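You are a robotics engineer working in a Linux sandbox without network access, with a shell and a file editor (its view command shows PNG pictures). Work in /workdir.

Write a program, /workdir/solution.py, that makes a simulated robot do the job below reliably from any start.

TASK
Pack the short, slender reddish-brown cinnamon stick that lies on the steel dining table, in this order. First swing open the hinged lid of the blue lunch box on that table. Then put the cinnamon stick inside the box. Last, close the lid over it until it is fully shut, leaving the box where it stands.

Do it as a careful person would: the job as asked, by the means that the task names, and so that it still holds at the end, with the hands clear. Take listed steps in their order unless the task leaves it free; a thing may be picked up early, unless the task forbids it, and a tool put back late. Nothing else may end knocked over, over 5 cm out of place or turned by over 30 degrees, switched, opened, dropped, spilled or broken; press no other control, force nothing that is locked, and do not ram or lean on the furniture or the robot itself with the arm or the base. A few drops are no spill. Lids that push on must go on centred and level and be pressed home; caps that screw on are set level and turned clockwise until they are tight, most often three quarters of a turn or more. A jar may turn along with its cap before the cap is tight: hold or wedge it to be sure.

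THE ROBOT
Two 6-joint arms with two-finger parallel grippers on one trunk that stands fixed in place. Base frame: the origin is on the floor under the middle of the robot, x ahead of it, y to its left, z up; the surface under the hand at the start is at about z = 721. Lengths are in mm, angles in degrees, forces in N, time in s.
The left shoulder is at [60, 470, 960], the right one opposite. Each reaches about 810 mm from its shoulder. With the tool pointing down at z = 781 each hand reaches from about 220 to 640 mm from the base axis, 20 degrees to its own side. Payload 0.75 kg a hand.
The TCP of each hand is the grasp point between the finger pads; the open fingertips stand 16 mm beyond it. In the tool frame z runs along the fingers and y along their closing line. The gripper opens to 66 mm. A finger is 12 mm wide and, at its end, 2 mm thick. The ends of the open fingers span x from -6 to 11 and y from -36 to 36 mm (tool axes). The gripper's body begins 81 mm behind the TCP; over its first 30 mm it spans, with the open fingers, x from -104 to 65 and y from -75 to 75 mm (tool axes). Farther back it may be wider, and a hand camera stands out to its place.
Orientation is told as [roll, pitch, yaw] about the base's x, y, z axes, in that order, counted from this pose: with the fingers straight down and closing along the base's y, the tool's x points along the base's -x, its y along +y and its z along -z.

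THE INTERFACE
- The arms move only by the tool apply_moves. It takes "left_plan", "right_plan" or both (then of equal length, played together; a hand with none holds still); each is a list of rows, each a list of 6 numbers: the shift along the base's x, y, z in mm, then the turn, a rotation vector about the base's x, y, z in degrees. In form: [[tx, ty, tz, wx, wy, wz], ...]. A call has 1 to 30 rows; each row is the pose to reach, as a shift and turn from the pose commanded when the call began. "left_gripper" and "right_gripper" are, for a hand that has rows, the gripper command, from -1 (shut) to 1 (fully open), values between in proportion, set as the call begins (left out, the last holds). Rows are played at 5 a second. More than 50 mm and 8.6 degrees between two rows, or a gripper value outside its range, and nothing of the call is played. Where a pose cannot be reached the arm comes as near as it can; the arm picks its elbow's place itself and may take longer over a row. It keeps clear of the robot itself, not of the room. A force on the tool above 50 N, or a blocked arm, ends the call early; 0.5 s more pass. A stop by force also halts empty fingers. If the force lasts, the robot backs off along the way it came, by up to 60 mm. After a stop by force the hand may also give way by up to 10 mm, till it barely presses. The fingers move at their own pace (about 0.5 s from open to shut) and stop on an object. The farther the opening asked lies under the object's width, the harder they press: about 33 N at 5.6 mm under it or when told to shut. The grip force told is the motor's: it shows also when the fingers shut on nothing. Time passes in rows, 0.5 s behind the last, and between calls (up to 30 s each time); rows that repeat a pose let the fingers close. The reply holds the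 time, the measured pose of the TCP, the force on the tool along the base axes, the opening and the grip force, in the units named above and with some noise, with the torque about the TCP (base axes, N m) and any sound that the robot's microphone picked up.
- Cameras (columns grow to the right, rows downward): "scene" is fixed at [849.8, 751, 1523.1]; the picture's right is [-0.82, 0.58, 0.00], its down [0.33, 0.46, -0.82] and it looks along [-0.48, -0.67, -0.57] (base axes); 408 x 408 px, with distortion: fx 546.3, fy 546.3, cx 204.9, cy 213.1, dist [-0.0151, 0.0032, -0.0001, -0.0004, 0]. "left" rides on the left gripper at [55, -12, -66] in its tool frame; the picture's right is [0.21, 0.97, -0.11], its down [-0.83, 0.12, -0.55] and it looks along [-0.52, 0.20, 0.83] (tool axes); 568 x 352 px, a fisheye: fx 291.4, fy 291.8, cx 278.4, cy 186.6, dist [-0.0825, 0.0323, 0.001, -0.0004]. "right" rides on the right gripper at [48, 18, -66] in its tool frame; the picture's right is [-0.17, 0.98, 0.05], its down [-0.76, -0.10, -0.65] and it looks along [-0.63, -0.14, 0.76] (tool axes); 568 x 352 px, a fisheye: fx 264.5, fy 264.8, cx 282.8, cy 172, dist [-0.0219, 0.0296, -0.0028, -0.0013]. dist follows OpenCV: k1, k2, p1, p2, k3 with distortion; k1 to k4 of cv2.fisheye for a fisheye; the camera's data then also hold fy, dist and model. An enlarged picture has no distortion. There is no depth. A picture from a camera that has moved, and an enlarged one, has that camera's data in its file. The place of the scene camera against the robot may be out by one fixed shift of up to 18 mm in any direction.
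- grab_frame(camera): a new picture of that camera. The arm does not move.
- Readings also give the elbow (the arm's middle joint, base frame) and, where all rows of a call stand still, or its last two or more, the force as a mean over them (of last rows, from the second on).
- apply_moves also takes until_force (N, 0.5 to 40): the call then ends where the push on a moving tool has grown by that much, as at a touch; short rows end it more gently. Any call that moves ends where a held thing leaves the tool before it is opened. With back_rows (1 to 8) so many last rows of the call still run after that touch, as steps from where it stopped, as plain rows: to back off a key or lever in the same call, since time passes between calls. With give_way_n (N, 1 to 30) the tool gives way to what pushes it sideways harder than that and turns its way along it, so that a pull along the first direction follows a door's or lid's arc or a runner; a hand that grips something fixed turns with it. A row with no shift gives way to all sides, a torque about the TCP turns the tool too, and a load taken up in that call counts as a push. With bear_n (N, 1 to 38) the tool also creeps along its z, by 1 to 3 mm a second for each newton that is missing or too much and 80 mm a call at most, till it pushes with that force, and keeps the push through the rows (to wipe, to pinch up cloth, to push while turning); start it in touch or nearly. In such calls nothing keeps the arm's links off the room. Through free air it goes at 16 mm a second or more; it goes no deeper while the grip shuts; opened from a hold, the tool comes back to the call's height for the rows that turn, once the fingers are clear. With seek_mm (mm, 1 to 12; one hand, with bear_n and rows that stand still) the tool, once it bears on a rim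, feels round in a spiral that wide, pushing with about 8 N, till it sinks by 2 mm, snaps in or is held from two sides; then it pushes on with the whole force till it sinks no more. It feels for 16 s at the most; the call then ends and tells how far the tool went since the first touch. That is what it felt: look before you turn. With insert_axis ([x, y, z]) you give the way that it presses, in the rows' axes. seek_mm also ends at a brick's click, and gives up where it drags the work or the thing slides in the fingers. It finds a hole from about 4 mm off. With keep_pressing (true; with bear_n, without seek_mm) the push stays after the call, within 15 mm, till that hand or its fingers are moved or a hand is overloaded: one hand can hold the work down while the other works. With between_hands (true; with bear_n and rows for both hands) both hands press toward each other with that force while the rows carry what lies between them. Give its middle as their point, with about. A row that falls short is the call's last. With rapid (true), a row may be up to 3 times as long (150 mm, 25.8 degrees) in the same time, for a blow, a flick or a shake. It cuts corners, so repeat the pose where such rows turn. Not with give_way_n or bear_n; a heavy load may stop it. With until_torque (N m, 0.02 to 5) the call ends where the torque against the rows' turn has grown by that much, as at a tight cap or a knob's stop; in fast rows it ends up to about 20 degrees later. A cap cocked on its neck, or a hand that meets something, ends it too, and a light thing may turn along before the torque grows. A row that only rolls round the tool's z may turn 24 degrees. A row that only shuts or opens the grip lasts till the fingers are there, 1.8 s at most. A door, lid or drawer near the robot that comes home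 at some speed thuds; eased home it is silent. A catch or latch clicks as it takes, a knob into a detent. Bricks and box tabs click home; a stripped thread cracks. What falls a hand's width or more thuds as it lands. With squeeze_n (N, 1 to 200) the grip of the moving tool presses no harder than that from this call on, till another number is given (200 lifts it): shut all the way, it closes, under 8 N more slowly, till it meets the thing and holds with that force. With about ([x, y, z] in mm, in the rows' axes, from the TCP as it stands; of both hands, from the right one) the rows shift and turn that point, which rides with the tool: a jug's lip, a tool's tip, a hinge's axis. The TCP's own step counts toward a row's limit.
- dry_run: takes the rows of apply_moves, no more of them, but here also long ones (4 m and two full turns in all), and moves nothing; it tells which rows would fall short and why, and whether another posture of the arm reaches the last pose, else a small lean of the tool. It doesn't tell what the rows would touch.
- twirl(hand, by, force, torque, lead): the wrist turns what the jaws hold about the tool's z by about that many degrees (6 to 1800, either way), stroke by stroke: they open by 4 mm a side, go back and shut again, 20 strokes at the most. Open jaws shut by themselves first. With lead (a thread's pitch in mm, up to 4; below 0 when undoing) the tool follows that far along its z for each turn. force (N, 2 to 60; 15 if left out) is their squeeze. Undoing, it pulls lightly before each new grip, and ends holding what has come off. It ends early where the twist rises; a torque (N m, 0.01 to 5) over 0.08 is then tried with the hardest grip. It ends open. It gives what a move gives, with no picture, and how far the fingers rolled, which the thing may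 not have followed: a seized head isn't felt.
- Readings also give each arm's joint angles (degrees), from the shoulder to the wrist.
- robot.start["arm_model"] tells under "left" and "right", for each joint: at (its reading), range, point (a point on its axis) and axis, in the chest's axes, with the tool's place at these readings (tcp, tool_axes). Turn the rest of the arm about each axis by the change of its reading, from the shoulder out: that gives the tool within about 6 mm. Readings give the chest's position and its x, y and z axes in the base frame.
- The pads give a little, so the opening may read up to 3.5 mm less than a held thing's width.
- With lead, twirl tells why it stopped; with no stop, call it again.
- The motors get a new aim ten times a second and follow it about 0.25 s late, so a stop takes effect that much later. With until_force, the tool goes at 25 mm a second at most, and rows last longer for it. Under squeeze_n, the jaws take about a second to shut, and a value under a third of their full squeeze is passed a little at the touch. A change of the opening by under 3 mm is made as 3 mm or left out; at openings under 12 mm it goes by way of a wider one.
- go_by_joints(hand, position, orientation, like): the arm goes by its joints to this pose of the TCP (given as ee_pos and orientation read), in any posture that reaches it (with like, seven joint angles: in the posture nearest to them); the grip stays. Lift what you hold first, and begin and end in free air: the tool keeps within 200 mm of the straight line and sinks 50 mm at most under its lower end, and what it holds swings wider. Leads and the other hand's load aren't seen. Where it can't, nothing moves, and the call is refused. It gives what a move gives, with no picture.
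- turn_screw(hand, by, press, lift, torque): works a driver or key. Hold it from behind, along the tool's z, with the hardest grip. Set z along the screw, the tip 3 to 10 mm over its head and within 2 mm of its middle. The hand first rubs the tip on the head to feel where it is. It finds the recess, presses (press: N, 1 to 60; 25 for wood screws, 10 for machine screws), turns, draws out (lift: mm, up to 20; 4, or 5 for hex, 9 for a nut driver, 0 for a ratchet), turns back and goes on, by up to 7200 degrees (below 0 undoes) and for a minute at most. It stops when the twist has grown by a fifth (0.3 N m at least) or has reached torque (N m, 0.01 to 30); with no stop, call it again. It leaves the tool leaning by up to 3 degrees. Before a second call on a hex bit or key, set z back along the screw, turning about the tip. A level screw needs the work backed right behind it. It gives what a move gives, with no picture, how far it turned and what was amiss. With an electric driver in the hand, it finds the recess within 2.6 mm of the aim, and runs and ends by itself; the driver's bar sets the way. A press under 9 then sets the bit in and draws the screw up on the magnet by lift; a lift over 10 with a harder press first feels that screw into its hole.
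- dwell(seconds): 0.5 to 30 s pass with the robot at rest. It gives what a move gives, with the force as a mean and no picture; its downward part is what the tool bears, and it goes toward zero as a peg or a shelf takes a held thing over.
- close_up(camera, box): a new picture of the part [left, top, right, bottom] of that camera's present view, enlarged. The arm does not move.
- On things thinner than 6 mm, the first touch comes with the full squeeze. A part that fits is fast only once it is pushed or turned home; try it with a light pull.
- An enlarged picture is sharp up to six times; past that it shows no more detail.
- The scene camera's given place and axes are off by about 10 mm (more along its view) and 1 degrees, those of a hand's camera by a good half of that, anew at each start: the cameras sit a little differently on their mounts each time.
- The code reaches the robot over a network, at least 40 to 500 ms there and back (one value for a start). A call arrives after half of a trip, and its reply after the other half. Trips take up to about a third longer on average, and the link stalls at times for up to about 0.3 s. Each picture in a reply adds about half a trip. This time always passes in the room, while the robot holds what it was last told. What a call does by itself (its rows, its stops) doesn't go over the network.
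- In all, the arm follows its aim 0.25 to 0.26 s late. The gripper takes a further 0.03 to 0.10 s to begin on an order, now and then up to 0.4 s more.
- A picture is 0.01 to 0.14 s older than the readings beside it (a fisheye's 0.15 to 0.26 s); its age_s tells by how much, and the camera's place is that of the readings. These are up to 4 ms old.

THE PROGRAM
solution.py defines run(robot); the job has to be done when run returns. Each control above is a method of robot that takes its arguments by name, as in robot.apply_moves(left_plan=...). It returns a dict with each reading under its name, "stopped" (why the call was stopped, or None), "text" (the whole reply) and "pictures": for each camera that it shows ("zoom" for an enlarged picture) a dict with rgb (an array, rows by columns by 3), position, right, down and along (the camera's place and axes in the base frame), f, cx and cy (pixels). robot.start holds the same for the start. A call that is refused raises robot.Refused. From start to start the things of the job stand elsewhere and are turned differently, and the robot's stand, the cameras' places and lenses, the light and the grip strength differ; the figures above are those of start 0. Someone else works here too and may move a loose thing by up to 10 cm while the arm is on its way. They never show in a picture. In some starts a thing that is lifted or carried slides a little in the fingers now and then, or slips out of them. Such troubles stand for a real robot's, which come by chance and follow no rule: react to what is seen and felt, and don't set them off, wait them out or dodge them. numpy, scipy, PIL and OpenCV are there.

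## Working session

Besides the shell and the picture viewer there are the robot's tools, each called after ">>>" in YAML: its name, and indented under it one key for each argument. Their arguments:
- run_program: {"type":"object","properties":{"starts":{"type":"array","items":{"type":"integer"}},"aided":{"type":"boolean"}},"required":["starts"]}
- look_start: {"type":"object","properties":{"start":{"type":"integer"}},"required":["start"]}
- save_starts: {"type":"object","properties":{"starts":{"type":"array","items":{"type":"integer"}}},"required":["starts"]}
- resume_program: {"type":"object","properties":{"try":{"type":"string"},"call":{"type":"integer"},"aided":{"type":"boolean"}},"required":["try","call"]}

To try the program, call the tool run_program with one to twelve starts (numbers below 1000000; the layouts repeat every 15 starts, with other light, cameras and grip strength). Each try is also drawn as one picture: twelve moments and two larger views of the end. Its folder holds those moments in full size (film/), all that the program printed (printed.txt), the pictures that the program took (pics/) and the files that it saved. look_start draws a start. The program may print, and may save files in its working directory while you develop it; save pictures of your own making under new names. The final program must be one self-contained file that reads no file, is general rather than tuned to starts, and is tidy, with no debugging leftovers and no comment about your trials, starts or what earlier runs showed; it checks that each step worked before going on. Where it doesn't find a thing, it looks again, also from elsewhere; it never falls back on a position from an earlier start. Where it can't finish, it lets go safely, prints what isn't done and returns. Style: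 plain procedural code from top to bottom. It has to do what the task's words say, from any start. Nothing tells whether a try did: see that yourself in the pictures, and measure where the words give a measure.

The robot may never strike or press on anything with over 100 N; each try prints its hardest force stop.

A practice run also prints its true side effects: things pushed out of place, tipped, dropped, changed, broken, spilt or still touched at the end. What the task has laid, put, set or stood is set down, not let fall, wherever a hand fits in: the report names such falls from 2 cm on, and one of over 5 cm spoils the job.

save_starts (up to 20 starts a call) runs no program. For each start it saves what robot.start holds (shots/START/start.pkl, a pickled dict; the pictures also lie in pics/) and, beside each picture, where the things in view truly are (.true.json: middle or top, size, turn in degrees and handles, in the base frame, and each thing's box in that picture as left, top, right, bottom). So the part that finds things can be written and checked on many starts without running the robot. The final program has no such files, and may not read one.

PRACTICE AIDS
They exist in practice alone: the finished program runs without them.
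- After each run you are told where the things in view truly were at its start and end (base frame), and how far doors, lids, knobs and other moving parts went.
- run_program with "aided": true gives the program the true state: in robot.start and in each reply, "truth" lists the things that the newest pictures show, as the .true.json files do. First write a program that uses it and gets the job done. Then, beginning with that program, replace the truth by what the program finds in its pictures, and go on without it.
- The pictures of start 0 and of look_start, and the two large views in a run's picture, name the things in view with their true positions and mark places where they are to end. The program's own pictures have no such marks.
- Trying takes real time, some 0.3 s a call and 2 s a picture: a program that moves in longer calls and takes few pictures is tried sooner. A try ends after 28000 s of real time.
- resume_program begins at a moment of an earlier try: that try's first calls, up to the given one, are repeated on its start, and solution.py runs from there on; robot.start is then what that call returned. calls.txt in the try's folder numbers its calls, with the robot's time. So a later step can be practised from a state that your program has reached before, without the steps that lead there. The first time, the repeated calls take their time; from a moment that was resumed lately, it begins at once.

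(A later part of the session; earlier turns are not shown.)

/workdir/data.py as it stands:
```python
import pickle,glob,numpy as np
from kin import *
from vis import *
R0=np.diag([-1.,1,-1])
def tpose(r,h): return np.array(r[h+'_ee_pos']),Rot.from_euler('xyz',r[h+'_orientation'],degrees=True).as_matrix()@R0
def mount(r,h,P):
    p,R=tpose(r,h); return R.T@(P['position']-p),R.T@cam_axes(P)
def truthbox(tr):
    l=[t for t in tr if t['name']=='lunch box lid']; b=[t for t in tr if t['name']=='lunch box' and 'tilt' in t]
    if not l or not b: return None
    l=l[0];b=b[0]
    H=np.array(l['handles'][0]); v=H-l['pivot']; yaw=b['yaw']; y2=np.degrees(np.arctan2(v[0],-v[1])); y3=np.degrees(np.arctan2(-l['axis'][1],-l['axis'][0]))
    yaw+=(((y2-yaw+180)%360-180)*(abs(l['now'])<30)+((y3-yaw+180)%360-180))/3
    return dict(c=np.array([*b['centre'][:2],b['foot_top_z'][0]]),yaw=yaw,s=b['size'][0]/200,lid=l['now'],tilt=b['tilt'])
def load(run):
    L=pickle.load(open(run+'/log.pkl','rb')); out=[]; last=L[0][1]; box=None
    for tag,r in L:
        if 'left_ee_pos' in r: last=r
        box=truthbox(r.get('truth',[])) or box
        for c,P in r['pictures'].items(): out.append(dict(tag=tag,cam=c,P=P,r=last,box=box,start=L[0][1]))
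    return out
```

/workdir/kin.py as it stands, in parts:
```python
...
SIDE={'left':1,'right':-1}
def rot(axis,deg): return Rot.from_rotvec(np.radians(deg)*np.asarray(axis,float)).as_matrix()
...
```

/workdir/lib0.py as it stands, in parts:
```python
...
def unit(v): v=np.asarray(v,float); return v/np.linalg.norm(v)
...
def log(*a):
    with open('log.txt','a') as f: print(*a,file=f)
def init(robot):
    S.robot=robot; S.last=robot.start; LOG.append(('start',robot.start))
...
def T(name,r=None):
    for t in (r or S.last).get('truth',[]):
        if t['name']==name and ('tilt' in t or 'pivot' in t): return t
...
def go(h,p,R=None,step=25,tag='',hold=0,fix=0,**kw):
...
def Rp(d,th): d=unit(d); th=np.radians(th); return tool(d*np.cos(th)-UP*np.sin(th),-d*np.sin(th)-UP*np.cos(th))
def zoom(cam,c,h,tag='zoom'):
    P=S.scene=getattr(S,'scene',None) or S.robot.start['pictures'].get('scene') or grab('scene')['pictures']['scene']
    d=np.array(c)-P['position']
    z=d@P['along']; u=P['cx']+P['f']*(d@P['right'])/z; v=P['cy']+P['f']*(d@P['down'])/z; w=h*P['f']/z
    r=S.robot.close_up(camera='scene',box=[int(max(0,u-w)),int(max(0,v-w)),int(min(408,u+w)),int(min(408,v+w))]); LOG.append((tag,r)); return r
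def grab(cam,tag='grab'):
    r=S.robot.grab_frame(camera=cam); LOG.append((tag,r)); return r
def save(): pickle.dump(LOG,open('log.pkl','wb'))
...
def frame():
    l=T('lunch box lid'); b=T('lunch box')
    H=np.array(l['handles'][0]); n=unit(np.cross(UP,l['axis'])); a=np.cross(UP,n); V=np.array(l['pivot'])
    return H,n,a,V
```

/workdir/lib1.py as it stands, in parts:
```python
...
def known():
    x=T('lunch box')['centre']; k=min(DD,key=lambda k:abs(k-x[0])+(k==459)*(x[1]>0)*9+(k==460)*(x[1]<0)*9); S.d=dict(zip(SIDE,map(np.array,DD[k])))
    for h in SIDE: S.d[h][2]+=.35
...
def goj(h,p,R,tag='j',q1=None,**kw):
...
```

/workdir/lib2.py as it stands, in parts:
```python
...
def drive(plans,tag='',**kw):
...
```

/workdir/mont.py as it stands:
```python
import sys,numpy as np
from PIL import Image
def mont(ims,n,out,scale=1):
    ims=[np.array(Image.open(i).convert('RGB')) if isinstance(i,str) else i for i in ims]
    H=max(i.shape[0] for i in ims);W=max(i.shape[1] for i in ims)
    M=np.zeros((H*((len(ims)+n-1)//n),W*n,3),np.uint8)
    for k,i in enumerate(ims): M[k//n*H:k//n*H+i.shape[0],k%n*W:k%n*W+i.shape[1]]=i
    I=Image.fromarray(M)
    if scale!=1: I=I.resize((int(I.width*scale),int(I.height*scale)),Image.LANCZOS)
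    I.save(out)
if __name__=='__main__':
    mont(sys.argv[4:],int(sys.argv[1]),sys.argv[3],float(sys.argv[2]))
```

View /workdir/pics/a.png

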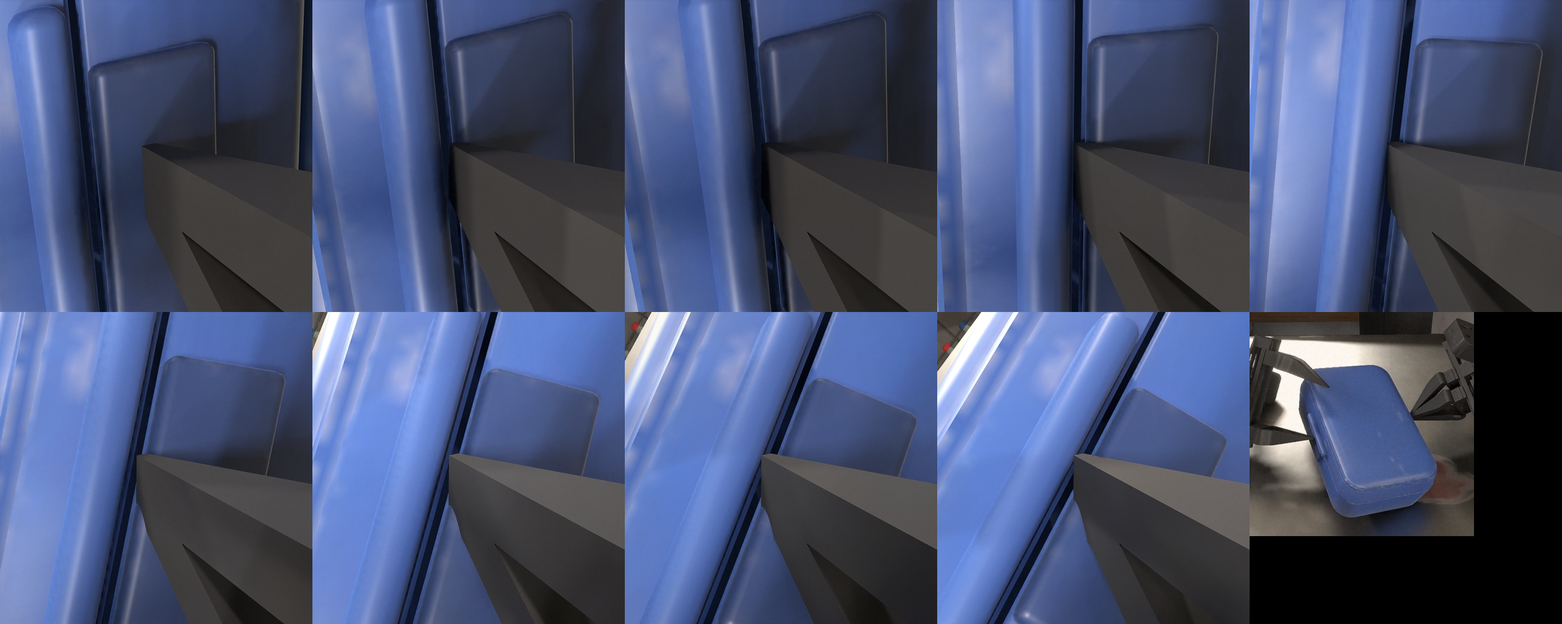

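```bash
cd /workdir && cat kin.py lib0.py lib1.py lib2.py e14.py
```

```text
import numpy as np
from scipy.spatial.transform import Rotation as Rot
SIDE={'left':1,'right':-1}
def rot(axis,deg): return Rot.from_rotvec(np.radians(deg)*np.asarray(axis,float)).as_matrix()
X,Y,Z=np.eye(3)
L1,L2,L3,BEND=305.9,299.8,199.85,11.24
def fk(h,q):
    s=SIDE[h]
    B=rot(Z,-s*q[0])@rot(Y,q[1]); e=np.array([60,470*s,960])+B@rot(Y,BEND)@Z*L1
    C=B@rot(Y,q[2]); w=e+C@Z*L2
    D=C@rot(Z,-s*q[3])@rot(Y,q[4])@rot(Z,-s*q[5])
    return w+D@Z*L3,D
def ik(h,p,R,near=None):
    s=SIDE[h]; w=p-R[:,2]*L3-[60,470*s,960]; d=np.linalg.norm(w)
    if d>=L1+L2: return None
    az=np.degrees(np.arctan2(w[1],w[0]))
    q1=np.degrees(np.arccos(w[2]/d)-np.arccos((L1*L1+d*d-L2*L2)/(2*L1*d)))-BEND
    q2=180-np.degrees(np.arccos((L1*L1+L2*L2-d*d)/(2*L1*L2)))+BEND
    a,b,c=Rot.from_matrix((rot(Z,az)@rot(Y,q1+q2)).T@R).as_euler('ZYZ',degrees=True)
    sols=[(np.array([-s*az,q1,q2,-s*(a+k),b*(1-k/90),-s*(c+k)])+180)%360-180 for k in (0,180)]
    return sols[0] if near is None else min(sols,key=lambda q:np.abs(q-near).max())
import numpy as np, pickle, cv2
from scipy.spatial.transform import Rotation as Rot
R0=np.diag([-1.,1.,-1.]); UP=np.array([0,0,1.])
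def unit(v): v=np.asarray(v,float); return v/np.linalg.norm(v)
class S: pass
LOG=[]; 
def log(*a):
    with open('log.txt','a') as f: print(*a,file=f)
def init(robot):
    S.robot=robot; S.last=robot.start; LOG.append(('start',robot.start))
def pose(h):
    r=S.last
    return np.array(r[h+'_ee_pos'],float), Rot.from_euler('xyz',r[h+'_orientation'],degrees=True).as_matrix()@R0
def tool(z,x):
    z=unit(z); x=unit(x-(x@z)*z); return np.column_stack([x,np.cross(z,x),z])
def T(name,r=None):
    for t in (r or S.last).get('truth',[]):
        if t['name']==name and ('tilt' in t or 'pivot' in t): return t
def rep(h,tag):
    r=S.last; l=T('lunch box lid'); b=T('lunch box')
    log(tag,'t',r['time_s'],r[h+'_ee_pos'],r[h+'_orientation'],'F',r[h+'_force'],'op',r[h+'_opening'],'stop',r['stopped'],'lid',l and l['now'],'box',b and (b['centre'],b['yaw'],b.get('tilt')),r.get('sound',''))
PLAY=np.array([.18,1.0,.42,.3,.25,.1])
S.b={'left':np.zeros(6),'right':np.zeros(6)}
def J(h): return ik(h,*pose(h),np.delete(S.last[h+'_joint angles'],2))
def path(h,poses,tag='',**kw):
    q0=q=J(h); b=S.b[h]; p0,Ra=fk(h,q+b); rows=[]
    for p,R in poses:
        q1=ik(h,p,R,q); b=np.clip(b+10*(q1-q),-PLAY,PLAY); q=q1; p,R=fk(h,q+b)
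        rows.append([*map(float,p-p0),*map(float,Rot.from_matrix(R@Ra.T).as_rotvec(degrees=True))])
    if 'grip' in kw: kw[h+'_gripper']=kw.pop('grip')
    S.last=S.robot.apply_moves(**{h+'_plan':rows},**kw); LOG.append((tag,S.last)); rep(h,tag)
    S.b[h]=np.where(np.abs(J(h)-q0)>0.15,np.sign(b)*PLAY,np.clip(q+b-J(h),-PLAY,PLAY))
    return S.last
def go(h,p,R=None,step=25,tag='',hold=0,fix=0,**kw):
    while True:
        p0,Ra=pose(h); p=np.asarray(p,float)
        if R is None: R=Ra
        w=Rot.from_matrix(R@Ra.T).as_rotvec()
        n=int(max(1,np.ceil(np.linalg.norm(p-p0)/step),np.ceil(np.degrees(np.linalg.norm(w))/5)))
        ps=[(p0+(p-p0)*k/n,Rot.from_rotvec(w*k/n).as_matrix()@Ra) for k in list(range(1,n+1))+[n]*hold]
        r=path(h,ps[:30],tag,**kw)
        if n<=30 or r['stopped']: 
            p1,R1=pose(h); log('    err',np.round(p1-p,1),np.round(Rot.from_matrix(R1@R.T).as_rotvec(degrees=True),1),J(h).round())
            if fix and not r['stopped'] and np.linalg.norm(p1-p)>1.5: fix-=1; continue
            return r
def Rp(d,th): d=unit(d); th=np.radians(th); return tool(d*np.cos(th)-UP*np.sin(th),-d*np.sin(th)-UP*np.cos(th))
def zoom(cam,c,h,tag='zoom'):
    P=S.scene=getattr(S,'scene',None) or S.robot.start['pictures'].get('scene') or grab('scene')['pictures']['scene']
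    d=np.array(c)-P['position']
    z=d@P['along']; u=P['cx']+P['f']*(d@P['right'])/z; v=P['cy']+P['f']*(d@P['down'])/z; w=h*P['f']/z
    r=S.robot.close_up(camera='scene',box=[int(max(0,u-w)),int(max(0,v-w)),int(min(408,u+w)),int(min(408,v+w))]); LOG.append((tag,r)); return r
def grab(cam,tag='grab'):
    r=S.robot.grab_frame(camera=cam); LOG.append((tag,r)); return r
def save(): pickle.dump(LOG,open('log.pkl','wb'))
def project(P,pts):
    d=(np.atleast_2d(pts)-P['position'])@np.array([P['right'],P['down'],P['along']]).T
    k=P.get('dist',np.zeros(5)); r=np.hypot(d[:,0],d[:,1])+1e-9
    if P.get('model')=='fisheye':
        t=np.arctan2(r,d[:,2]); g=t*(1+k[0]*t**2+k[1]*t**4+k[2]*t**6+k[3]*t**8)/r
    else:
        t=r/d[:,2]; g=(1+k[0]*t**2+k[1]*t**4)/d[:,2]
    return np.c_[P['cx']+P['f']*g*d[:,0],P['cy']+P.get('fy',P['f'])*g*d[:,1]]
def hzoom(h,c,w):
    P=grab(h)['pictures'][h]; u,v=project(P,c)[0]
    r=S.robot.close_up(camera=h,box=[int(max(0,u-w)),int(max(0,v-w)),int(min(568,u+w)),int(min(352,v+w))]); LOG.append(('hzoom',r)); return r
def goj(h,p,R,tag='j',**kw):
    q0=J(h); q1=ik(h,p,R); n=2
    while True:
        ps=[fk(h,q0+(q1-q0)*k/n) for k in range(n+1)]
        if all(np.linalg.norm(a[0]-b[0])<30 and Rot.from_matrix(a[1]@b[1].T).magnitude()<.1 for a,b in zip(ps,ps[1:])) and np.abs(q1-q0).max()/n<8: break
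        n+=1
    for k in range(1,n+1,30): r=path(h,ps[k:k+30],tag,**kw)
    return r
def rep(h,tag):
    r=S.last; l=T('lunch box lid'); b=T('lunch box')
    log(tag,np.round(r[h+'_ee_pos']),'F',np.round(r[h+'_force']),'op',r[h+'_opening'],r['stopped'] or '','lid',l and (l['now'],l['handles'][0][2]),'box',b and (b['centre'],b['yaw'],b.get('tilt')),[v for k,v in r.items() if 'sound' in k or 'hear' in k] or '')
def frame():
    l=T('lunch box lid'); b=T('lunch box')
    H=np.array(l['handles'][0]); n=unit(np.cross(UP,l['axis'])); a=np.cross(UP,n); V=np.array(l['pivot'])
    return H,n,a,V
S.d={'left':np.zeros(6),'right':np.zeros(6)}
DD={499:([-0.7,-0.7,0.6,1.2,0.4,-1.8],[1.5,-0.8,0.7,-2.7,-1.9,1.1]),460:([1.4,.1,-.8,-3.6,.4,-.9],[-.8,-1.9,2.4,2.7,-2.3,-5.3]),502:([-1.1,-.5,0,2.4,.5,-1.5],[-1.7,-1.8,2.3,4.5,-.9,-3.6]),459:([.4,.3,-1.2,-1.3,1.3,2.8],[.4,-.8,.7,-.5,-1,-2.4])}
def known():
    x=T('lunch box')['centre']; k=min(DD,key=lambda k:abs(k-x[0])+(k==459)*(x[1]>0)*9+(k==460)*(x[1]<0)*9); S.d=dict(zip(SIDE,map(np.array,DD[k])))
    for h in SIDE: S.d[h][2]+=.35
rawpose=pose
def J(h): return ik(h,*rawpose(h),np.delete(S.last[h+'_joint angles'],2))+S.d[h]
def pose(h): return fk(h,J(h))
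def path(h,poses,tag='',**kw):
    q0=q=J(h); b=S.b[h]; d=S.d[h]; p0,Ra=fk(h,q+b-d); rows=[]
    for p,R in poses:
        q1=ik(h,p,R,q); b=np.clip(b+10*(q1-q),-PLAY,PLAY); q=q1; p,R=fk(h,q+b-d)
        rows.append([*map(float,p-p0),*map(float,Rot.from_matrix(R@Ra.T).as_rotvec(degrees=True))])
    if 'grip' in kw: kw[h+'_gripper']=kw.pop('grip')
    S.last=S.robot.apply_moves(**{h+'_plan':rows},**kw); LOG.append((tag,S.last)); rep(h,tag)
    S.b[h]=np.where(np.abs(J(h)-q0)>0.15,np.sign(b)*PLAY,np.clip(q+b-J(h),-PLAY,PLAY))
    return S.last
def raw(h,rows,tag='',**kw):
    if 'grip' in kw: kw[h+'_gripper']=kw.pop('grip')
    S.last=S.robot.apply_moves(**{h+'_plan':[[float(v) for v in (list(r)+[0,0,0])[:6]] for r in rows]},**kw); LOG.append((tag,S.last)); rep(h,tag)
def rep(h,tag):
    r=S.last; l=T('lunch box lid'); b=T('lunch box'); o='left' if h=='right' else 'right'
    snd=[x for x in r['text'].split('\n') if 'sound' in x.lower() or 'heard' in x.lower() or 'click' in x]
    log(tag,np.round(pose(h)[0]).astype(int),'F',np.round(r[h+'_force']).astype(int),'op',r[h+'_opening'],'|',np.round(pose(o)[0]).astype(int),np.round(r[o+'_force']).astype(int),(r['stopped'] or '')[:40],'lid',l and (l['now'],l['handles'][0][2]),b and (np.int32(b['centre']).tolist(),b['yaw'],b.get('tilt')),*snd)
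def best(h,p,R):
    q=ik(h,p,R); q2=ik(h,p,R,q*[1,1,1,0,-1,0]+[0,0,0,(q[3]+360)%360-180,0,(q[5]+360)%360-180])
    return min((q,q2),key=lambda q:max(abs(q[3]),abs(q[5]))+140*(q[4]<0))
def goj(h,p,R,tag='j',q1=None,**kw):
    q0=J(h); q1=ik(h,p,R,best(h,p,R) if q1 is None else q1); n=2
    while True:
        ps=[fk(h,q0+(q1-q0)*k/n) for k in range(n+1)]
        if all(np.linalg.norm(a[0]-b[0])<30 and Rot.from_matrix(a[1]@b[1].T).magnitude()<.1 for a,b in zip(ps,ps[1:])) and np.abs(q1-q0).max()/n<8: break
        n+=1
    for k in range(1,n+1,30): r=path(h,ps[k:k+30],tag,**kw)
    log('   q',q1.round(),J(h).round())
    return r
STIFF=np.array([2.6,4,4,1.3,1.5,.3])
def jac(h,q,at):
    p,R=fk(h,q); p=p+R@at
    return np.array([(lambda a,B:a+B@at-p)(*fk(h,q+e)) for e in np.eye(6)*.01])/np.radians(.01)/1000
S.aim={}; S.load={h:np.zeros(6) for h in SIDE}
def drive(plans,tag='',**kw):
    for h,steps in plans.items():
        q=S.aim.get(h,J(h)); b=S.b[h]; d=S.d[h]; p0,Ra=fk(h,q+b+S.load[h]-d); rows=[]
        for p,R,F,at in steps:
            q1=ik(h,p,R,q); b=np.clip(b+10*(q1-q),-PLAY,PLAY); q=q1; S.load[h]=jac(h,q,at)@F/STIFF; p,R=fk(h,q+b+S.load[h]-d)
            rows.append([*map(float,p-p0),*map(float,Rot.from_matrix(R@Ra.T).as_rotvec(degrees=True))])
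        kw[h+'_plan']=rows; S.aim[h]=q; S.b[h]=b
    S.last=S.robot.apply_moves(**kw); LOG.append((tag,S.last)); rep(h,tag); log('     dq',*[(J(h)-S.aim[h]).round(1) for h in S.aim],(pose(h)[0]-fk(h,S.aim[h])[0]).round(1))
def run(robot):
    init(robot); known()
    try:
        H,n,a,V=frame(); tz=T('lunch box')['foot_top_z'][0]
        h='right' if n[1]<0 else 'left'; s=SIDE[h]; o='left' if h=='right' else 'right'
        Rb=Rp(rot(Z,-20*s)@n,30); pb=V+UP*6-Rb[:,2]*16+n*1-a*8
        goj(o,pb+UP*70-n*30,Rb,grip=-1); goj(o,pb-n*20,Rb); go(o,pb,Rb,fix=1,step=8)
        d=rot(Z,10*s)@-n
        R=Rp(d,12)@rot(Z,90*s)
        lo=np.sign(-R[2,1])
        tip=lambda t,R: t-R[:,2]*16-R[:,1]*33*lo
        def look():
            r=robot.close_up(camera=h,box=[310,90,430,210]); LOG.append(('z',r))
        goj(h,H+n*90+UP*130,Rp(d,30)@rot(Z,90*s),tag='above',grip=1)
        goj(h,tip(H+n*25+UP*10,R),R)
        go(h,tip(H+n*25-UP*10,R),R,tag='e',fix=2)
        go(h,tip(H-n*4-UP*10,R),R,tag=f'in',step=3); look()

        for k in range(12):
            raw(h,[UP*2,UP*4],'up')
            if frame()[0][2]>H[2]+1: break
        look()
        pa,Ra=pose(h); pb,Rb=pose(o); ca=np.array([-1,32*lo,16]); cb=np.array([0,0,16]); t=pa+Ra@ca
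        for f in (14,28):
            ks=np.linspace(f-14,f,6)[1:]
            drive({o:[(pb,Rb,(n-UP*.2)*k,cb) for k in ks],h:[(pa,Ra,(-n-UP*.1)*k,ca) for k in ks]},'squeeze')
        look()
        for r in (8,16,24,32,40,48):
            Rs=[rot(n,k)@Ra for k in (r-6,r-4,r-2,r)]
            drive({h:[(t-R@ca,R,(-n-UP*.1)*f,ca) for R in Rs]},f'r{r}'); look()
        zoom('scene',H-n*60,150)
    finally: save()
```

```bash
cd /workdir && cat vis.py bfit.py && ls runs && python3 -c "import mujoco" ; cat shots/11/pics/*scene*.true.json | head -120
```

```text
import cv2, numpy as np
from scipy.ndimage import map_coordinates
from scipy.optimize import least_squares
from scipy.spatial.transform import Rotation as Rot
def cam_axes(P):
    u,_,vt=np.linalg.svd(np.array([P['right'],P['down'],P['along']],float).T); return u@vt
def lens(P,d):
    k=P.get('dist',np.zeros(5)); r=np.hypot(d[:,0],d[:,1])+1e-9
    if P.get('model')=='fisheye':
        t=np.minimum(np.arctan2(r,d[:,2]),1.6); g=t*(1+k[0]*t**2+k[1]*t**4+k[2]*t**6+k[3]*t**8)/r
    else:
        t=r/d[:,2]; g=(1+k[0]*t**2+k[1]*t**4)/d[:,2]
    return np.c_[P['cx']+P['f']*g*d[:,0],P['cy']+P.get('fy',P['f'])*g*d[:,1]]
def rays(P,uv):
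    k=P.get('dist',np.zeros(5)); m=(np.atleast_2d(uv)-[P['cx'],P['cy']])/[P['f'],P.get('fy',P['f'])]
    t=r=np.hypot(*m.T)+1e-9
    fish=P.get('model')=='fisheye'
    for _ in range(8): t=r/(1+k[0]*t**2+k[1]*t**4+fish*(k[2]*t**6+k[3]*t**8))
    if not fish: t=np.arctan(t)
    return np.c_[m*(np.sin(t)/r)[:,None],np.cos(t)]
def hull(d):
    """indices of the outline corners of a convex solid given in camera axes; inward normals of its cone"""
    u=d/np.linalg.norm(d,axis=1)[:,None]; c=u.mean(0)
    for _ in range(20):
        c/=np.linalg.norm(c); w=u@c
        if w.min()>.1: break
        c=c+.15*u[w.argmin()]
    e1=np.cross(c,[.3,1,.1]); e2=np.cross(c,e1); w=np.maximum(u@c,1e-3)
    i=cv2.convexHull((np.c_[u@e1,u@e2]/w[:,None]).astype(np.float32)*1000,returnPoints=False)[:,0]
    N=np.cross(u[i],np.roll(u[i],-1,0)); N/=np.linalg.norm(N,axis=1)[:,None]+1e-12
    return i,N*np.sign(N@c)[:,None]
def outline(P,pts,R,t,gap=4):
    d=pts@R.T+t; i,N=hull(d); j=np.roll(i,-1); r=np.linalg.norm(d,axis=1); u=d/r[:,None]
    ln=np.linalg.norm(u[j]-u[i],axis=1)*P['f']; cum=np.r_[0,np.cumsum(ln)]
    s=np.arange(gap/2,cum[-1],gap); k=np.searchsorted(cum,s)-1; f=(s-cum[k])/ln[k]
    f=f/r[j[k]]/(f/r[j[k]]+(1-f)/r[i[k]])
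    return i[k],j[k],f[:,None],N[k]
def normals(P,d,N):
    uv=lens(P,d); tang=lens(P,d+np.cross(N,d)*1e-3)-uv; out=lens(P,d-N*.1)-uv
    n=np.c_[tang[:,1],-tang[:,0]]; n*=np.sign((n*out).sum(1))[:,None]/(np.linalg.norm(n,axis=1)[:,None]+1e-12)
    return uv,n
def covered(d,solid,margin):
    N=hull(solid)[1]; return (d/np.linalg.norm(d,axis=1)[:,None]@N.T).min(1)>-margin
def sample(img,xy):
    return cv2.remap(img,xy[...,0].astype(np.float32),xy[...,1].astype(np.float32),cv2.INTER_LINEAR,borderMode=cv2.BORDER_REPLICATE)
def finger(sg,op):
    y=op/2
    return np.array([[-1.25,y-1.5,16],[8.05,y-1.5,16],[-1.25,y+.95,16],[8.05,y+.95,16],[-11.8,y+1.25,-14],[18,y+1.25,-14],[-8,y+13.9,-14],[13.95,y+13.9,-14],
                     [-26,y+5,-55],[30,y+5,-50],[-20,y+28,-45],[23,y+28,-42],[-26,y+5,-80],[26,y+5,-80],[26,y+28,-80],[-26,y+28,-80]])*[1,sg,1]
def finger_edges(op):
    pts=[];tan=[];ins=[]
    for sg in (1,-1):
        F=finger(sg,op)
        for a,b,fs in ((4,0,np.linspace(0,.95,15)),(0,1,np.linspace(.2,.8,8)),(3,7,np.linspace(.05,1,15))):
            for f in fs: pts.append(F[a]+(F[b]-F[a])*f); tan.append(F[b]-F[a]); ins.append(F[:8].mean(0))
    return np.array(pts),np.array(tan),np.array(ins)
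def seat_camera(Ps,c,A,op=66):
    P=Ps[0]; imgs=[cv2.GaussianBlur(p['rgb'].astype(np.float32),(0,0),.8) for p in Ps]
    pts,tan,ins=finger_edges(op)
    def px(x,d): return lens(P,(x-c-d[:3])@Rot.from_rotvec(d[3:],degrees=True).as_matrix()@A)
    def nrm(d):
        uv=px(pts,d); t=px(pts+tan*.01,d)-uv; n=np.c_[t[:,1],-t[:,0]]
        return n*(np.sign(((uv-px(ins,d))*n).sum(1))/np.linalg.norm(n,axis=1))[:,None]
    def strength(uv,n,w):
        o=0
        for I in imgs:
            a,b=sample(I,uv+n*w),sample(I,uv-n*w); o=o+np.sqrt(np.maximum(a-b,0).max(-1)/(b.max(-1)+25))
        return o/len(imgs)
    n=nrm(np.zeros(6)); g=np.arange(-14,14.1,.8); best=(-1,None)
    for z in np.arange(-21,21.1,1.5):
        D=np.stack(np.meshgrid(g,g,[z]),-1).reshape(-1,3)
        sc=np.minimum(strength(lens(P,(((pts-c)@A)[None,::2]-D[:,None]).reshape(-1,3)).reshape(len(D),-1,2),n[::2],2.5),1).mean(1)
        if sc.max()>best[0]: best=(sc.max(),np.r_[A@D[sc.argmax()],0,0,0])
    d=best[1]
    for rad in (6,3):
        uv,n=px(pts,d),nrm(d); ts=np.arange(-rad,rad+.1,.25); xy=uv[:,None]+n[:,None]*ts[:,None]
        sc=sum(np.sqrt(np.maximum(sample(I,xy+n[:,None]*1.2)-sample(I,xy-n[:,None]*1.2),0).max(-1)) for I in imgs)
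        e=uv+n*ts[sc.argmax(1)][:,None]
        f=least_squares(lambda d:np.r_[((px(pts,d)-e)*n).sum(1),d[:3]/8,d[3:]*3],d,loss='cauchy'); d=f.x
    return c+d[:3],Rot.from_rotvec(d[3:],degrees=True).as_matrix()@A,np.mean(np.abs(f.fun[:-6])<1.3),d
def ring(hl,hw,r,z,k=7):
    t=np.linspace(0,np.pi/2,k); q=np.c_[hl-r+r*np.cos(t),hw-r+r*np.sin(t),np.full(k,z)]
    return np.concatenate([q,q[::-1]*[-1,1,1],q*[-1,-1,1],q[::-1]*[1,-1,1]])
def bar(x0,x1,y,z,r):
    t=np.arange(10)*np.pi/5
    return np.array([[x,y+r*np.cos(a),z+r*np.sin(a)] for x in (x0,x1) for a in t])
def block(x,y,z): return np.array([[a,b,c] for a in x for b in y for c in z],float)
def edge_score(I,uv,n,rad,w=1.3):
    ts=np.arange(-rad,rad+.01,max(.25,rad/40)); xy=uv[:,None]+n[:,None]*ts[:,None]
    a,b=sample(I,xy-n[:,None]*w),sample(I,xy+n[:,None]*w)
    ai,bo=sample(I,xy-n[:,None]*(w+2)),sample(I,xy+n[:,None]*(w+2))
    blue=lambda c:c[...,2]-c[...,0]
    drop=np.clip((blue(ai)-blue(bo))/(np.abs(blue(ai))+10),0,.6)
    sc=np.sqrt(np.linalg.norm(a-b,axis=-1))*drop*np.clip(blue(ai)/(ai[...,2]+10)*5,0,1)
    k=sc.argmax(1); peak=np.linalg.norm(a-b,axis=-1)*(np.abs(ts-ts[k][:,None])<=2)
    return ts[peak.argmax(1)],sc.max(1)
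from data import *
from mont import mont
import os
names='hl0 hw0 r0 hl1 hw1 z1 hw2 r2 z2 z3 in4 z4 in5 z5 in6 z6 in7 z7 lipx lipy lipz lipr flx fly flz0 flz1 hx0 hx1 hy hz hr'.split()
B0=np.array([91,57,17, 94,60,3, 65.5,23,41, 43, 2,60, 5,63, 10,67, 25,69, 33,69,48,3.5, 25,74,25,41, 38,76,67.5,42.6,3.])
def parts(B):
    g=dict(zip(names,B)); globals().update(g)
    body=np.concatenate([ring(hl0,hw0,r0,0),ring(hl1,hw1,r0+hl1-hl0,z1),ring(100,hw2,r2,z2),ring(100,hw2,r2,z3)]+[ring(100-i,hw2-i,max(r2-i,8),z) for i,z in ((in4,z4),(in5,z5),(in6,z6),(in7,z7))])
    return [body,np.r_[bar(-lipx,lipx,-lipy,lipz,lipr),bar(-lipx,lipx,-64,lipz,lipr)],block((-flx,flx),(-fly,-fly+2.5),(flz0,flz1)),bar(hx0,hx1,hy,hz,hr),bar(-hx0,-hx1,hy,hz,hr)]
def cam(o,x):
    R=Rot.from_rotvec(x[3:],degrees=True).as_matrix(); return R@o['R'],R@o['t']+x[:3]
def measure(o,PT,rad):
    P=o['P']; R,t=cam(o,o['x']); H,W=P['rgb'].shape[:2]; out=[]; off=0
    for k,pts in enumerate(PT):
        i,j,f,N=outline(P,pts,R,t,4 if k==0 else 3); d=(pts[i]*(1-f)+pts[j]*f)@R.T+t
        if len(d) and (k==0 or rad<9):
            uv,n=normals(P,d,N); ok=(uv>6).all(1)&(uv<[W-7,H-7]).all(1)&(d[:,2]>0)
            if o['cam']!='zoom': ok&=np.hypot(uv[:,0]-W/2,uv[:,1]-H/2)<270
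            for m,other in enumerate(PT):
                if m!=k: ok&=~covered(d,other@R.T+t,1./P['f'])
            for F in o['fing']: ok&=~covered(d,F,(5+rad*.5)/P['f'])
            if ok.any():
                ts,sc=edge_score(o['I'],uv[ok],n[ok],rad); g=sc>.8
                out.append([i[ok][g]+off,j[ok][g]+off,f[ok][g],(uv[ok]+n[ok]*ts[:,None])[g],n[ok][g]])
        off+=len(pts)
    o['m']=[np.concatenate(z) for z in zip(*out)]
def resid(o,A,x):
    i,j,f,e,n=o['m']; R,t=cam(o,x)
    return np.r_[((lens(o['P'],(A[i]*(1-f)+A[j]*f)@R.T+t)-e)*n).sum(1),x[:3]/30,x[3:]/(6 if o['cam']!='zoom' else .7)]
if __name__=='__main__':
    O=[]
    for run in sorted(glob.glob('runs/010_*')+glob.glob('runs/011_*')+['runs/003_start11']):
        L=load(run); seat={}
        for h in SIDE:
            oo=[o for o in L if o['cam']==h and o['r'][h+'_opening']>65]
            seat[h]=seat_camera([o['P'] for o in oo[:3]],*mount(oo[0]['r'],h,oo[0]['P'])); print(run,h,seat[h][2].round(2),seat[h][3].round(1))
        for o in L:
            if o['tag']=='start' or (o['cam']=='zoom' and o['P']['f']>1900) or (o['cam']=='zoom' and o['r']['time_s']>3): continue
            if o['cam']!='zoom' and o['r'][o['cam']+'_opening']<60: continue
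            P=o['P']; b=o['box']; o['run']=run
            if o['cam']=='zoom': c,A=P['position'],cam_axes(P); o['fing']=[]
            else:
                p,R=tpose(o['r'],o['cam']); mc,mA=o['seat']=seat[o['cam']][:2]; c,A=p+R@mc,R@mA; o['fing']=[(finger(sg,66)-mc)@mA for sg in (1,-1)]
            o['R']=A.T@rot(Z,b['yaw'])*b['s']; o['t']=A.T@(b['c']-c); o['x']=np.zeros(6); o['I']=cv2.GaussianBlur(P['rgb'].astype(np.float32),(0,0),.8); O.append(o)
    B=np.load('B.npy') if os.path.exists('B.npy') else B0.copy()
    for rad in (40,25,15,8,5,4,4,3,3):
        PT=parts(B); A=np.concatenate(PT)
        for o in O:
            measure(o,PT,rad); o['x']=least_squares(lambda x:resid(o,A,x),o['x'],loss='cauchy',f_scale=max(.6,rad/6)).x
        if rad<=8:
          for it in range(3):
            A=np.concatenate(parts(B)); AB=[np.concatenate(parts(B+e*.01)) for e in np.eye(len(B))]; Hs=np.eye(len(B))*.2; gs=(B-B0)*.2
            for o in O:
                r=resid(o,A,o['x']); w=1/np.sqrt(1+(r/.7)**2); Jx=np.array([resid(o,A,o['x']+e*.01)-r for e in np.eye(6)]).T*100*w[:,None]; Jb=np.array([resid(o,a,o['x'])-r for a in AB]).T*100*w[:,None]
                K=np.linalg.pinv(Jx); o['K']=(K@Jb,K@(r*w)); Jp=Jb-Jx@(K@Jb); Hs+=Jp.T@Jp; gs+=Jp.T@(r*w)
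            dB=-np.linalg.solve(Hs,gs); B+=dB
            for o in O: o['x']-=o['K'][0]@dB+o['K'][1]
    A=np.concatenate(parts(B)); print({k:round(float(v),1) for k,v in zip(names,B)}); np.save('B.npy',B)
    print(np.array([np.median(np.abs(resid(o,A,o['x']))) for o in O]).round(2))
    ims=[]
    for o in O:
        I=o['P']['rgb'].copy(); R,t=cam(o,o['x'])
        for pts in parts(B):
            i,j,f,N=outline(o['P'],pts,R,t,3)
            for u in lens(o['P'],(pts[i]*(1-f)+pts[j]*f)@R.T+t): cv2.circle(I,tuple(np.int32(u.round())),0,(255,0,0),-1)
        for u in o['m'][3]: cv2.circle(I,tuple(np.int32(u.round())),0,(0,255,0),-1)
        ims.append(I); del o['I']
    pickle.dump(O,open('O.pkl','wb')); pickle.dump(ims,open('ims.pkl','wb'))
    mont([ims[k] for k in (1,2,4,23,24,31,32,33,26)],3,'pics/a.png')
002_start15
002_start18
002_start19
002_start3
003_start11
004_start11
004_start4
005_start11
006_start3
007_start11
008_start0
008_start11
009_start11
010_start0
010_start11
010_start5
010_start8
011_start15
011_start6
012_start11
013_start11
014_start11
015_start11
016_start11
017_start11
018_start11
019_start11
020_start11
021_start11
022_start11
023_start11
024_start11
025_start11
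026_start11
{"time_s": 0.0, "things": [{"name": "lunch box lid", "centre": [499.0, -25.0, 785.0], "handles": [[499.0, -93.0, 768.0]], "moves": "turns", "axis": [-1.0, 0.0, 0.0], "pivot": [499.0, 47.0, 763.0], "now": -0.0, "shut_open": [0.0, 105.0], "box": [158, 260, 245, 373]}, {"name": "cinnamon quill", "centre": [331.0, 141.0, 725.0], "size": [12.0, 56.0, 12.0], "yaw": 64.0, "tilt": 0, "foot_top_z": [719.0, 731.0], "box": [280, 245, 295, 268]}, {"name": "chopstick", "centre": [478.0, 206.0, 722.0], "size": [230.0, 6.0, 6.0], "yaw": -5.0, "tilt": 0, "foot_top_z": [719.0, 725.0], "box": [325, 271, 338, 383]}, {"name": "chopstick", "centre": [474.0, 241.0, 722.0], "size": [230.0, 6.0, 6.0], "yaw": 3.0, "tilt": 0, "foot_top_z": [719.0, 725.0], "box": [334, 269, 370, 382]}, {"name": "used rice bowl", "centre": [433.0, 347.0, 746.0], "size": [112.0, 107.0, 53.0], "yaw": -72.0, "tilt": 0, "foot_top_z": [719.0, 772.0], "box": [380, 263, 413, 318]}, {"name": "lunch box", "centre": [499.0, -23.0, 740.0], "size": [205.0, 135.0, 42.0], "yaw": 0.0, "tilt": 0, "foot_top_z": [719.0, 761.0], "box": [162, 279, 248, 382]}, {"name": "table drawer", "centre": [408.0, 102.0, 622.0], "handles": [[232.0, 91.0, 635.0]], "moves": "slides", "axis": [-1.0, -0.06, 0.0], "now": 0.0, "shut_open": [0.0, 255.0]}]}
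```

```bash
cd /workdir && cat > e18.py <<'E'
def run(robot):
    init(robot); known()
    try:
        H,n,a,V=frame(); b=T('lunch box'); tz=b['foot_top_z'][0]; sc=b['size'][0]/200; C=np.r_[b['centre'][:2],tz]
        h='right' if n[1]<0 else 'left'; s=SIDE[h]; o='left' if h=='right' else 'right'
        e=a*np.sign(-a[0]); rho=25*sc+1; K=C+n*40.8*sc+e*75*sc
        Rb=Rp(n,28)@rot(Z,-90*s); lo=np.sign(-Rb[2,1]); cb=np.array([3.4,31.5*lo,16])
        tb=C-n*(64.3*sc+1)+e*55*sc+UP*29; pb=tb-Rb@cb
        goj(o,pb+UP*80-n*40,Rb,grip=1); goj(o,pb-n*20,Rb); go(o,pb-n*8,Rb,fix=1,step=8); go(o,pb,Rb,step=4)
        t=9; P1=K+n*rho-e*t+UP*33; P2=K+e*rho-n*t+UP*53
        d=-unit(n+e); y=unit(P2-P1); y*=np.sign(y@np.cross(UP,d)); up=np.cross(d,y); th=np.radians(28)
        z=d*np.cos(th)-up*np.sin(th); R=np.column_stack([np.cross(y,z),y,z]); w=np.linalg.norm(P2-P1); log('w',w,R.round(2))
        pa=(P1+P2)/2-R@[-1.25,0,16]
        goj(h,pa-d*50+UP*100,R,grip=1); goj(h,pa-d*25,R); go(h,pa-d*12,R,fix=2,step=6); go(h,pa,R,step=4); grab(h); grab(o)
        ca=R.T@(P1-pa)
        F=unit(-n-e*.2)
        drive({o:[(pb,Rb,-F*k,cb) for k in (2,4,6,8)],h:[(pa,R,F*k,ca) for k in (2,4,6,8)]},'pre')
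        drive({h:[(pa,R,F*8,ca)]*3},'grip',**{h+'_gripper':(w-5)/33-1}); grab(h)
        ks=np.linspace(10,22,6)
        drive({o:[(pb,Rb,-F*k-UP*k*.3,cb) for k in ks],h:[(pa,R,F*k-UP*k*.1,ca) for k in ks]},'squeeze'); grab(h); zoom('scene',H-n*60,150)
        sg=np.sign(np.cross(d,P2-P1)[2])
        for r in (4,8,12,16,20,24):
            Rs=[rot(d,k*sg)@R for k in (r-3,r-2,r-1,r)]
            drive({h:[(P1-Q@ca,Q,F*22-UP*2.2,ca) for Q in Rs]},f'r{r}')
            if r%8==0: grab(h)
        zoom('scene',H-n*60,150)
    finally: save()
E
cat kin.py lib0.py lib1.py lib2.py e18.py > solution.py
```

```text
(no output)
```

>>> run_program:
  starts: [11]
  aided: true

```text
start 11: the program ran to its end; ended at 46 s after 29 calls; force stops 0; side effects: lunch box was pushed out of place; picture: runs/027_start11/film.png
truly, at the start (base frame, mm): lunch box lid middle [499.0, -25.0, 785.0], turned to -0.0 degrees (shut 0.0, open 105.0); cinnamon quill middle [331.0, 141.0, 725.0], turned 64.0 degrees; chopstick middle [478.0, 206.0, 722.0], turned -5.0 degrees; chopstick middle [474.0, 241.0, 722.0], turned 3.0 degrees; used rice bowl middle [433.0, 347.0, 746.0], turned -72.0 degrees; lunch box middle [499.0, -23.0, 740.0], turned 0.0 degrees; table drawer middle [408.0, 102.0, 622.0], slid to 0.0 (shut 0.0, open 255.0)
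truly, at the end (base frame, mm): lunch box lid middle [551.0, -17.0, 785.0], turned to -0.0 degrees (shut 0.0, open 105.0); cinnamon quill middle [331.0, 141.0, 725.0], turned 64.0 degrees; lunch box top [550.0, -15.0, 723.0], turned 19.0 degrees; lunch box middle [550.0, -15.0, 740.0], turned 19.0 degrees; chopstick middle [478.0, 206.0, 722.0], turned -5.0 degrees; chopstick middle [474.0, 241.0, 722.0], turned 3.0 degrees; used rice bowl middle [433.0, 347.0, 746.0], turned -72.0 degrees
truly, parts that move: lunch box lid turns from 0 (shut) to 105 (open) degrees: -0 at the start, -0 to -0 on the way, -0 at the end; table drawer slides from 0 (shut) to 255 (open) mm: 0 at the start, 0 to 0 on the way, 0 at the end
```

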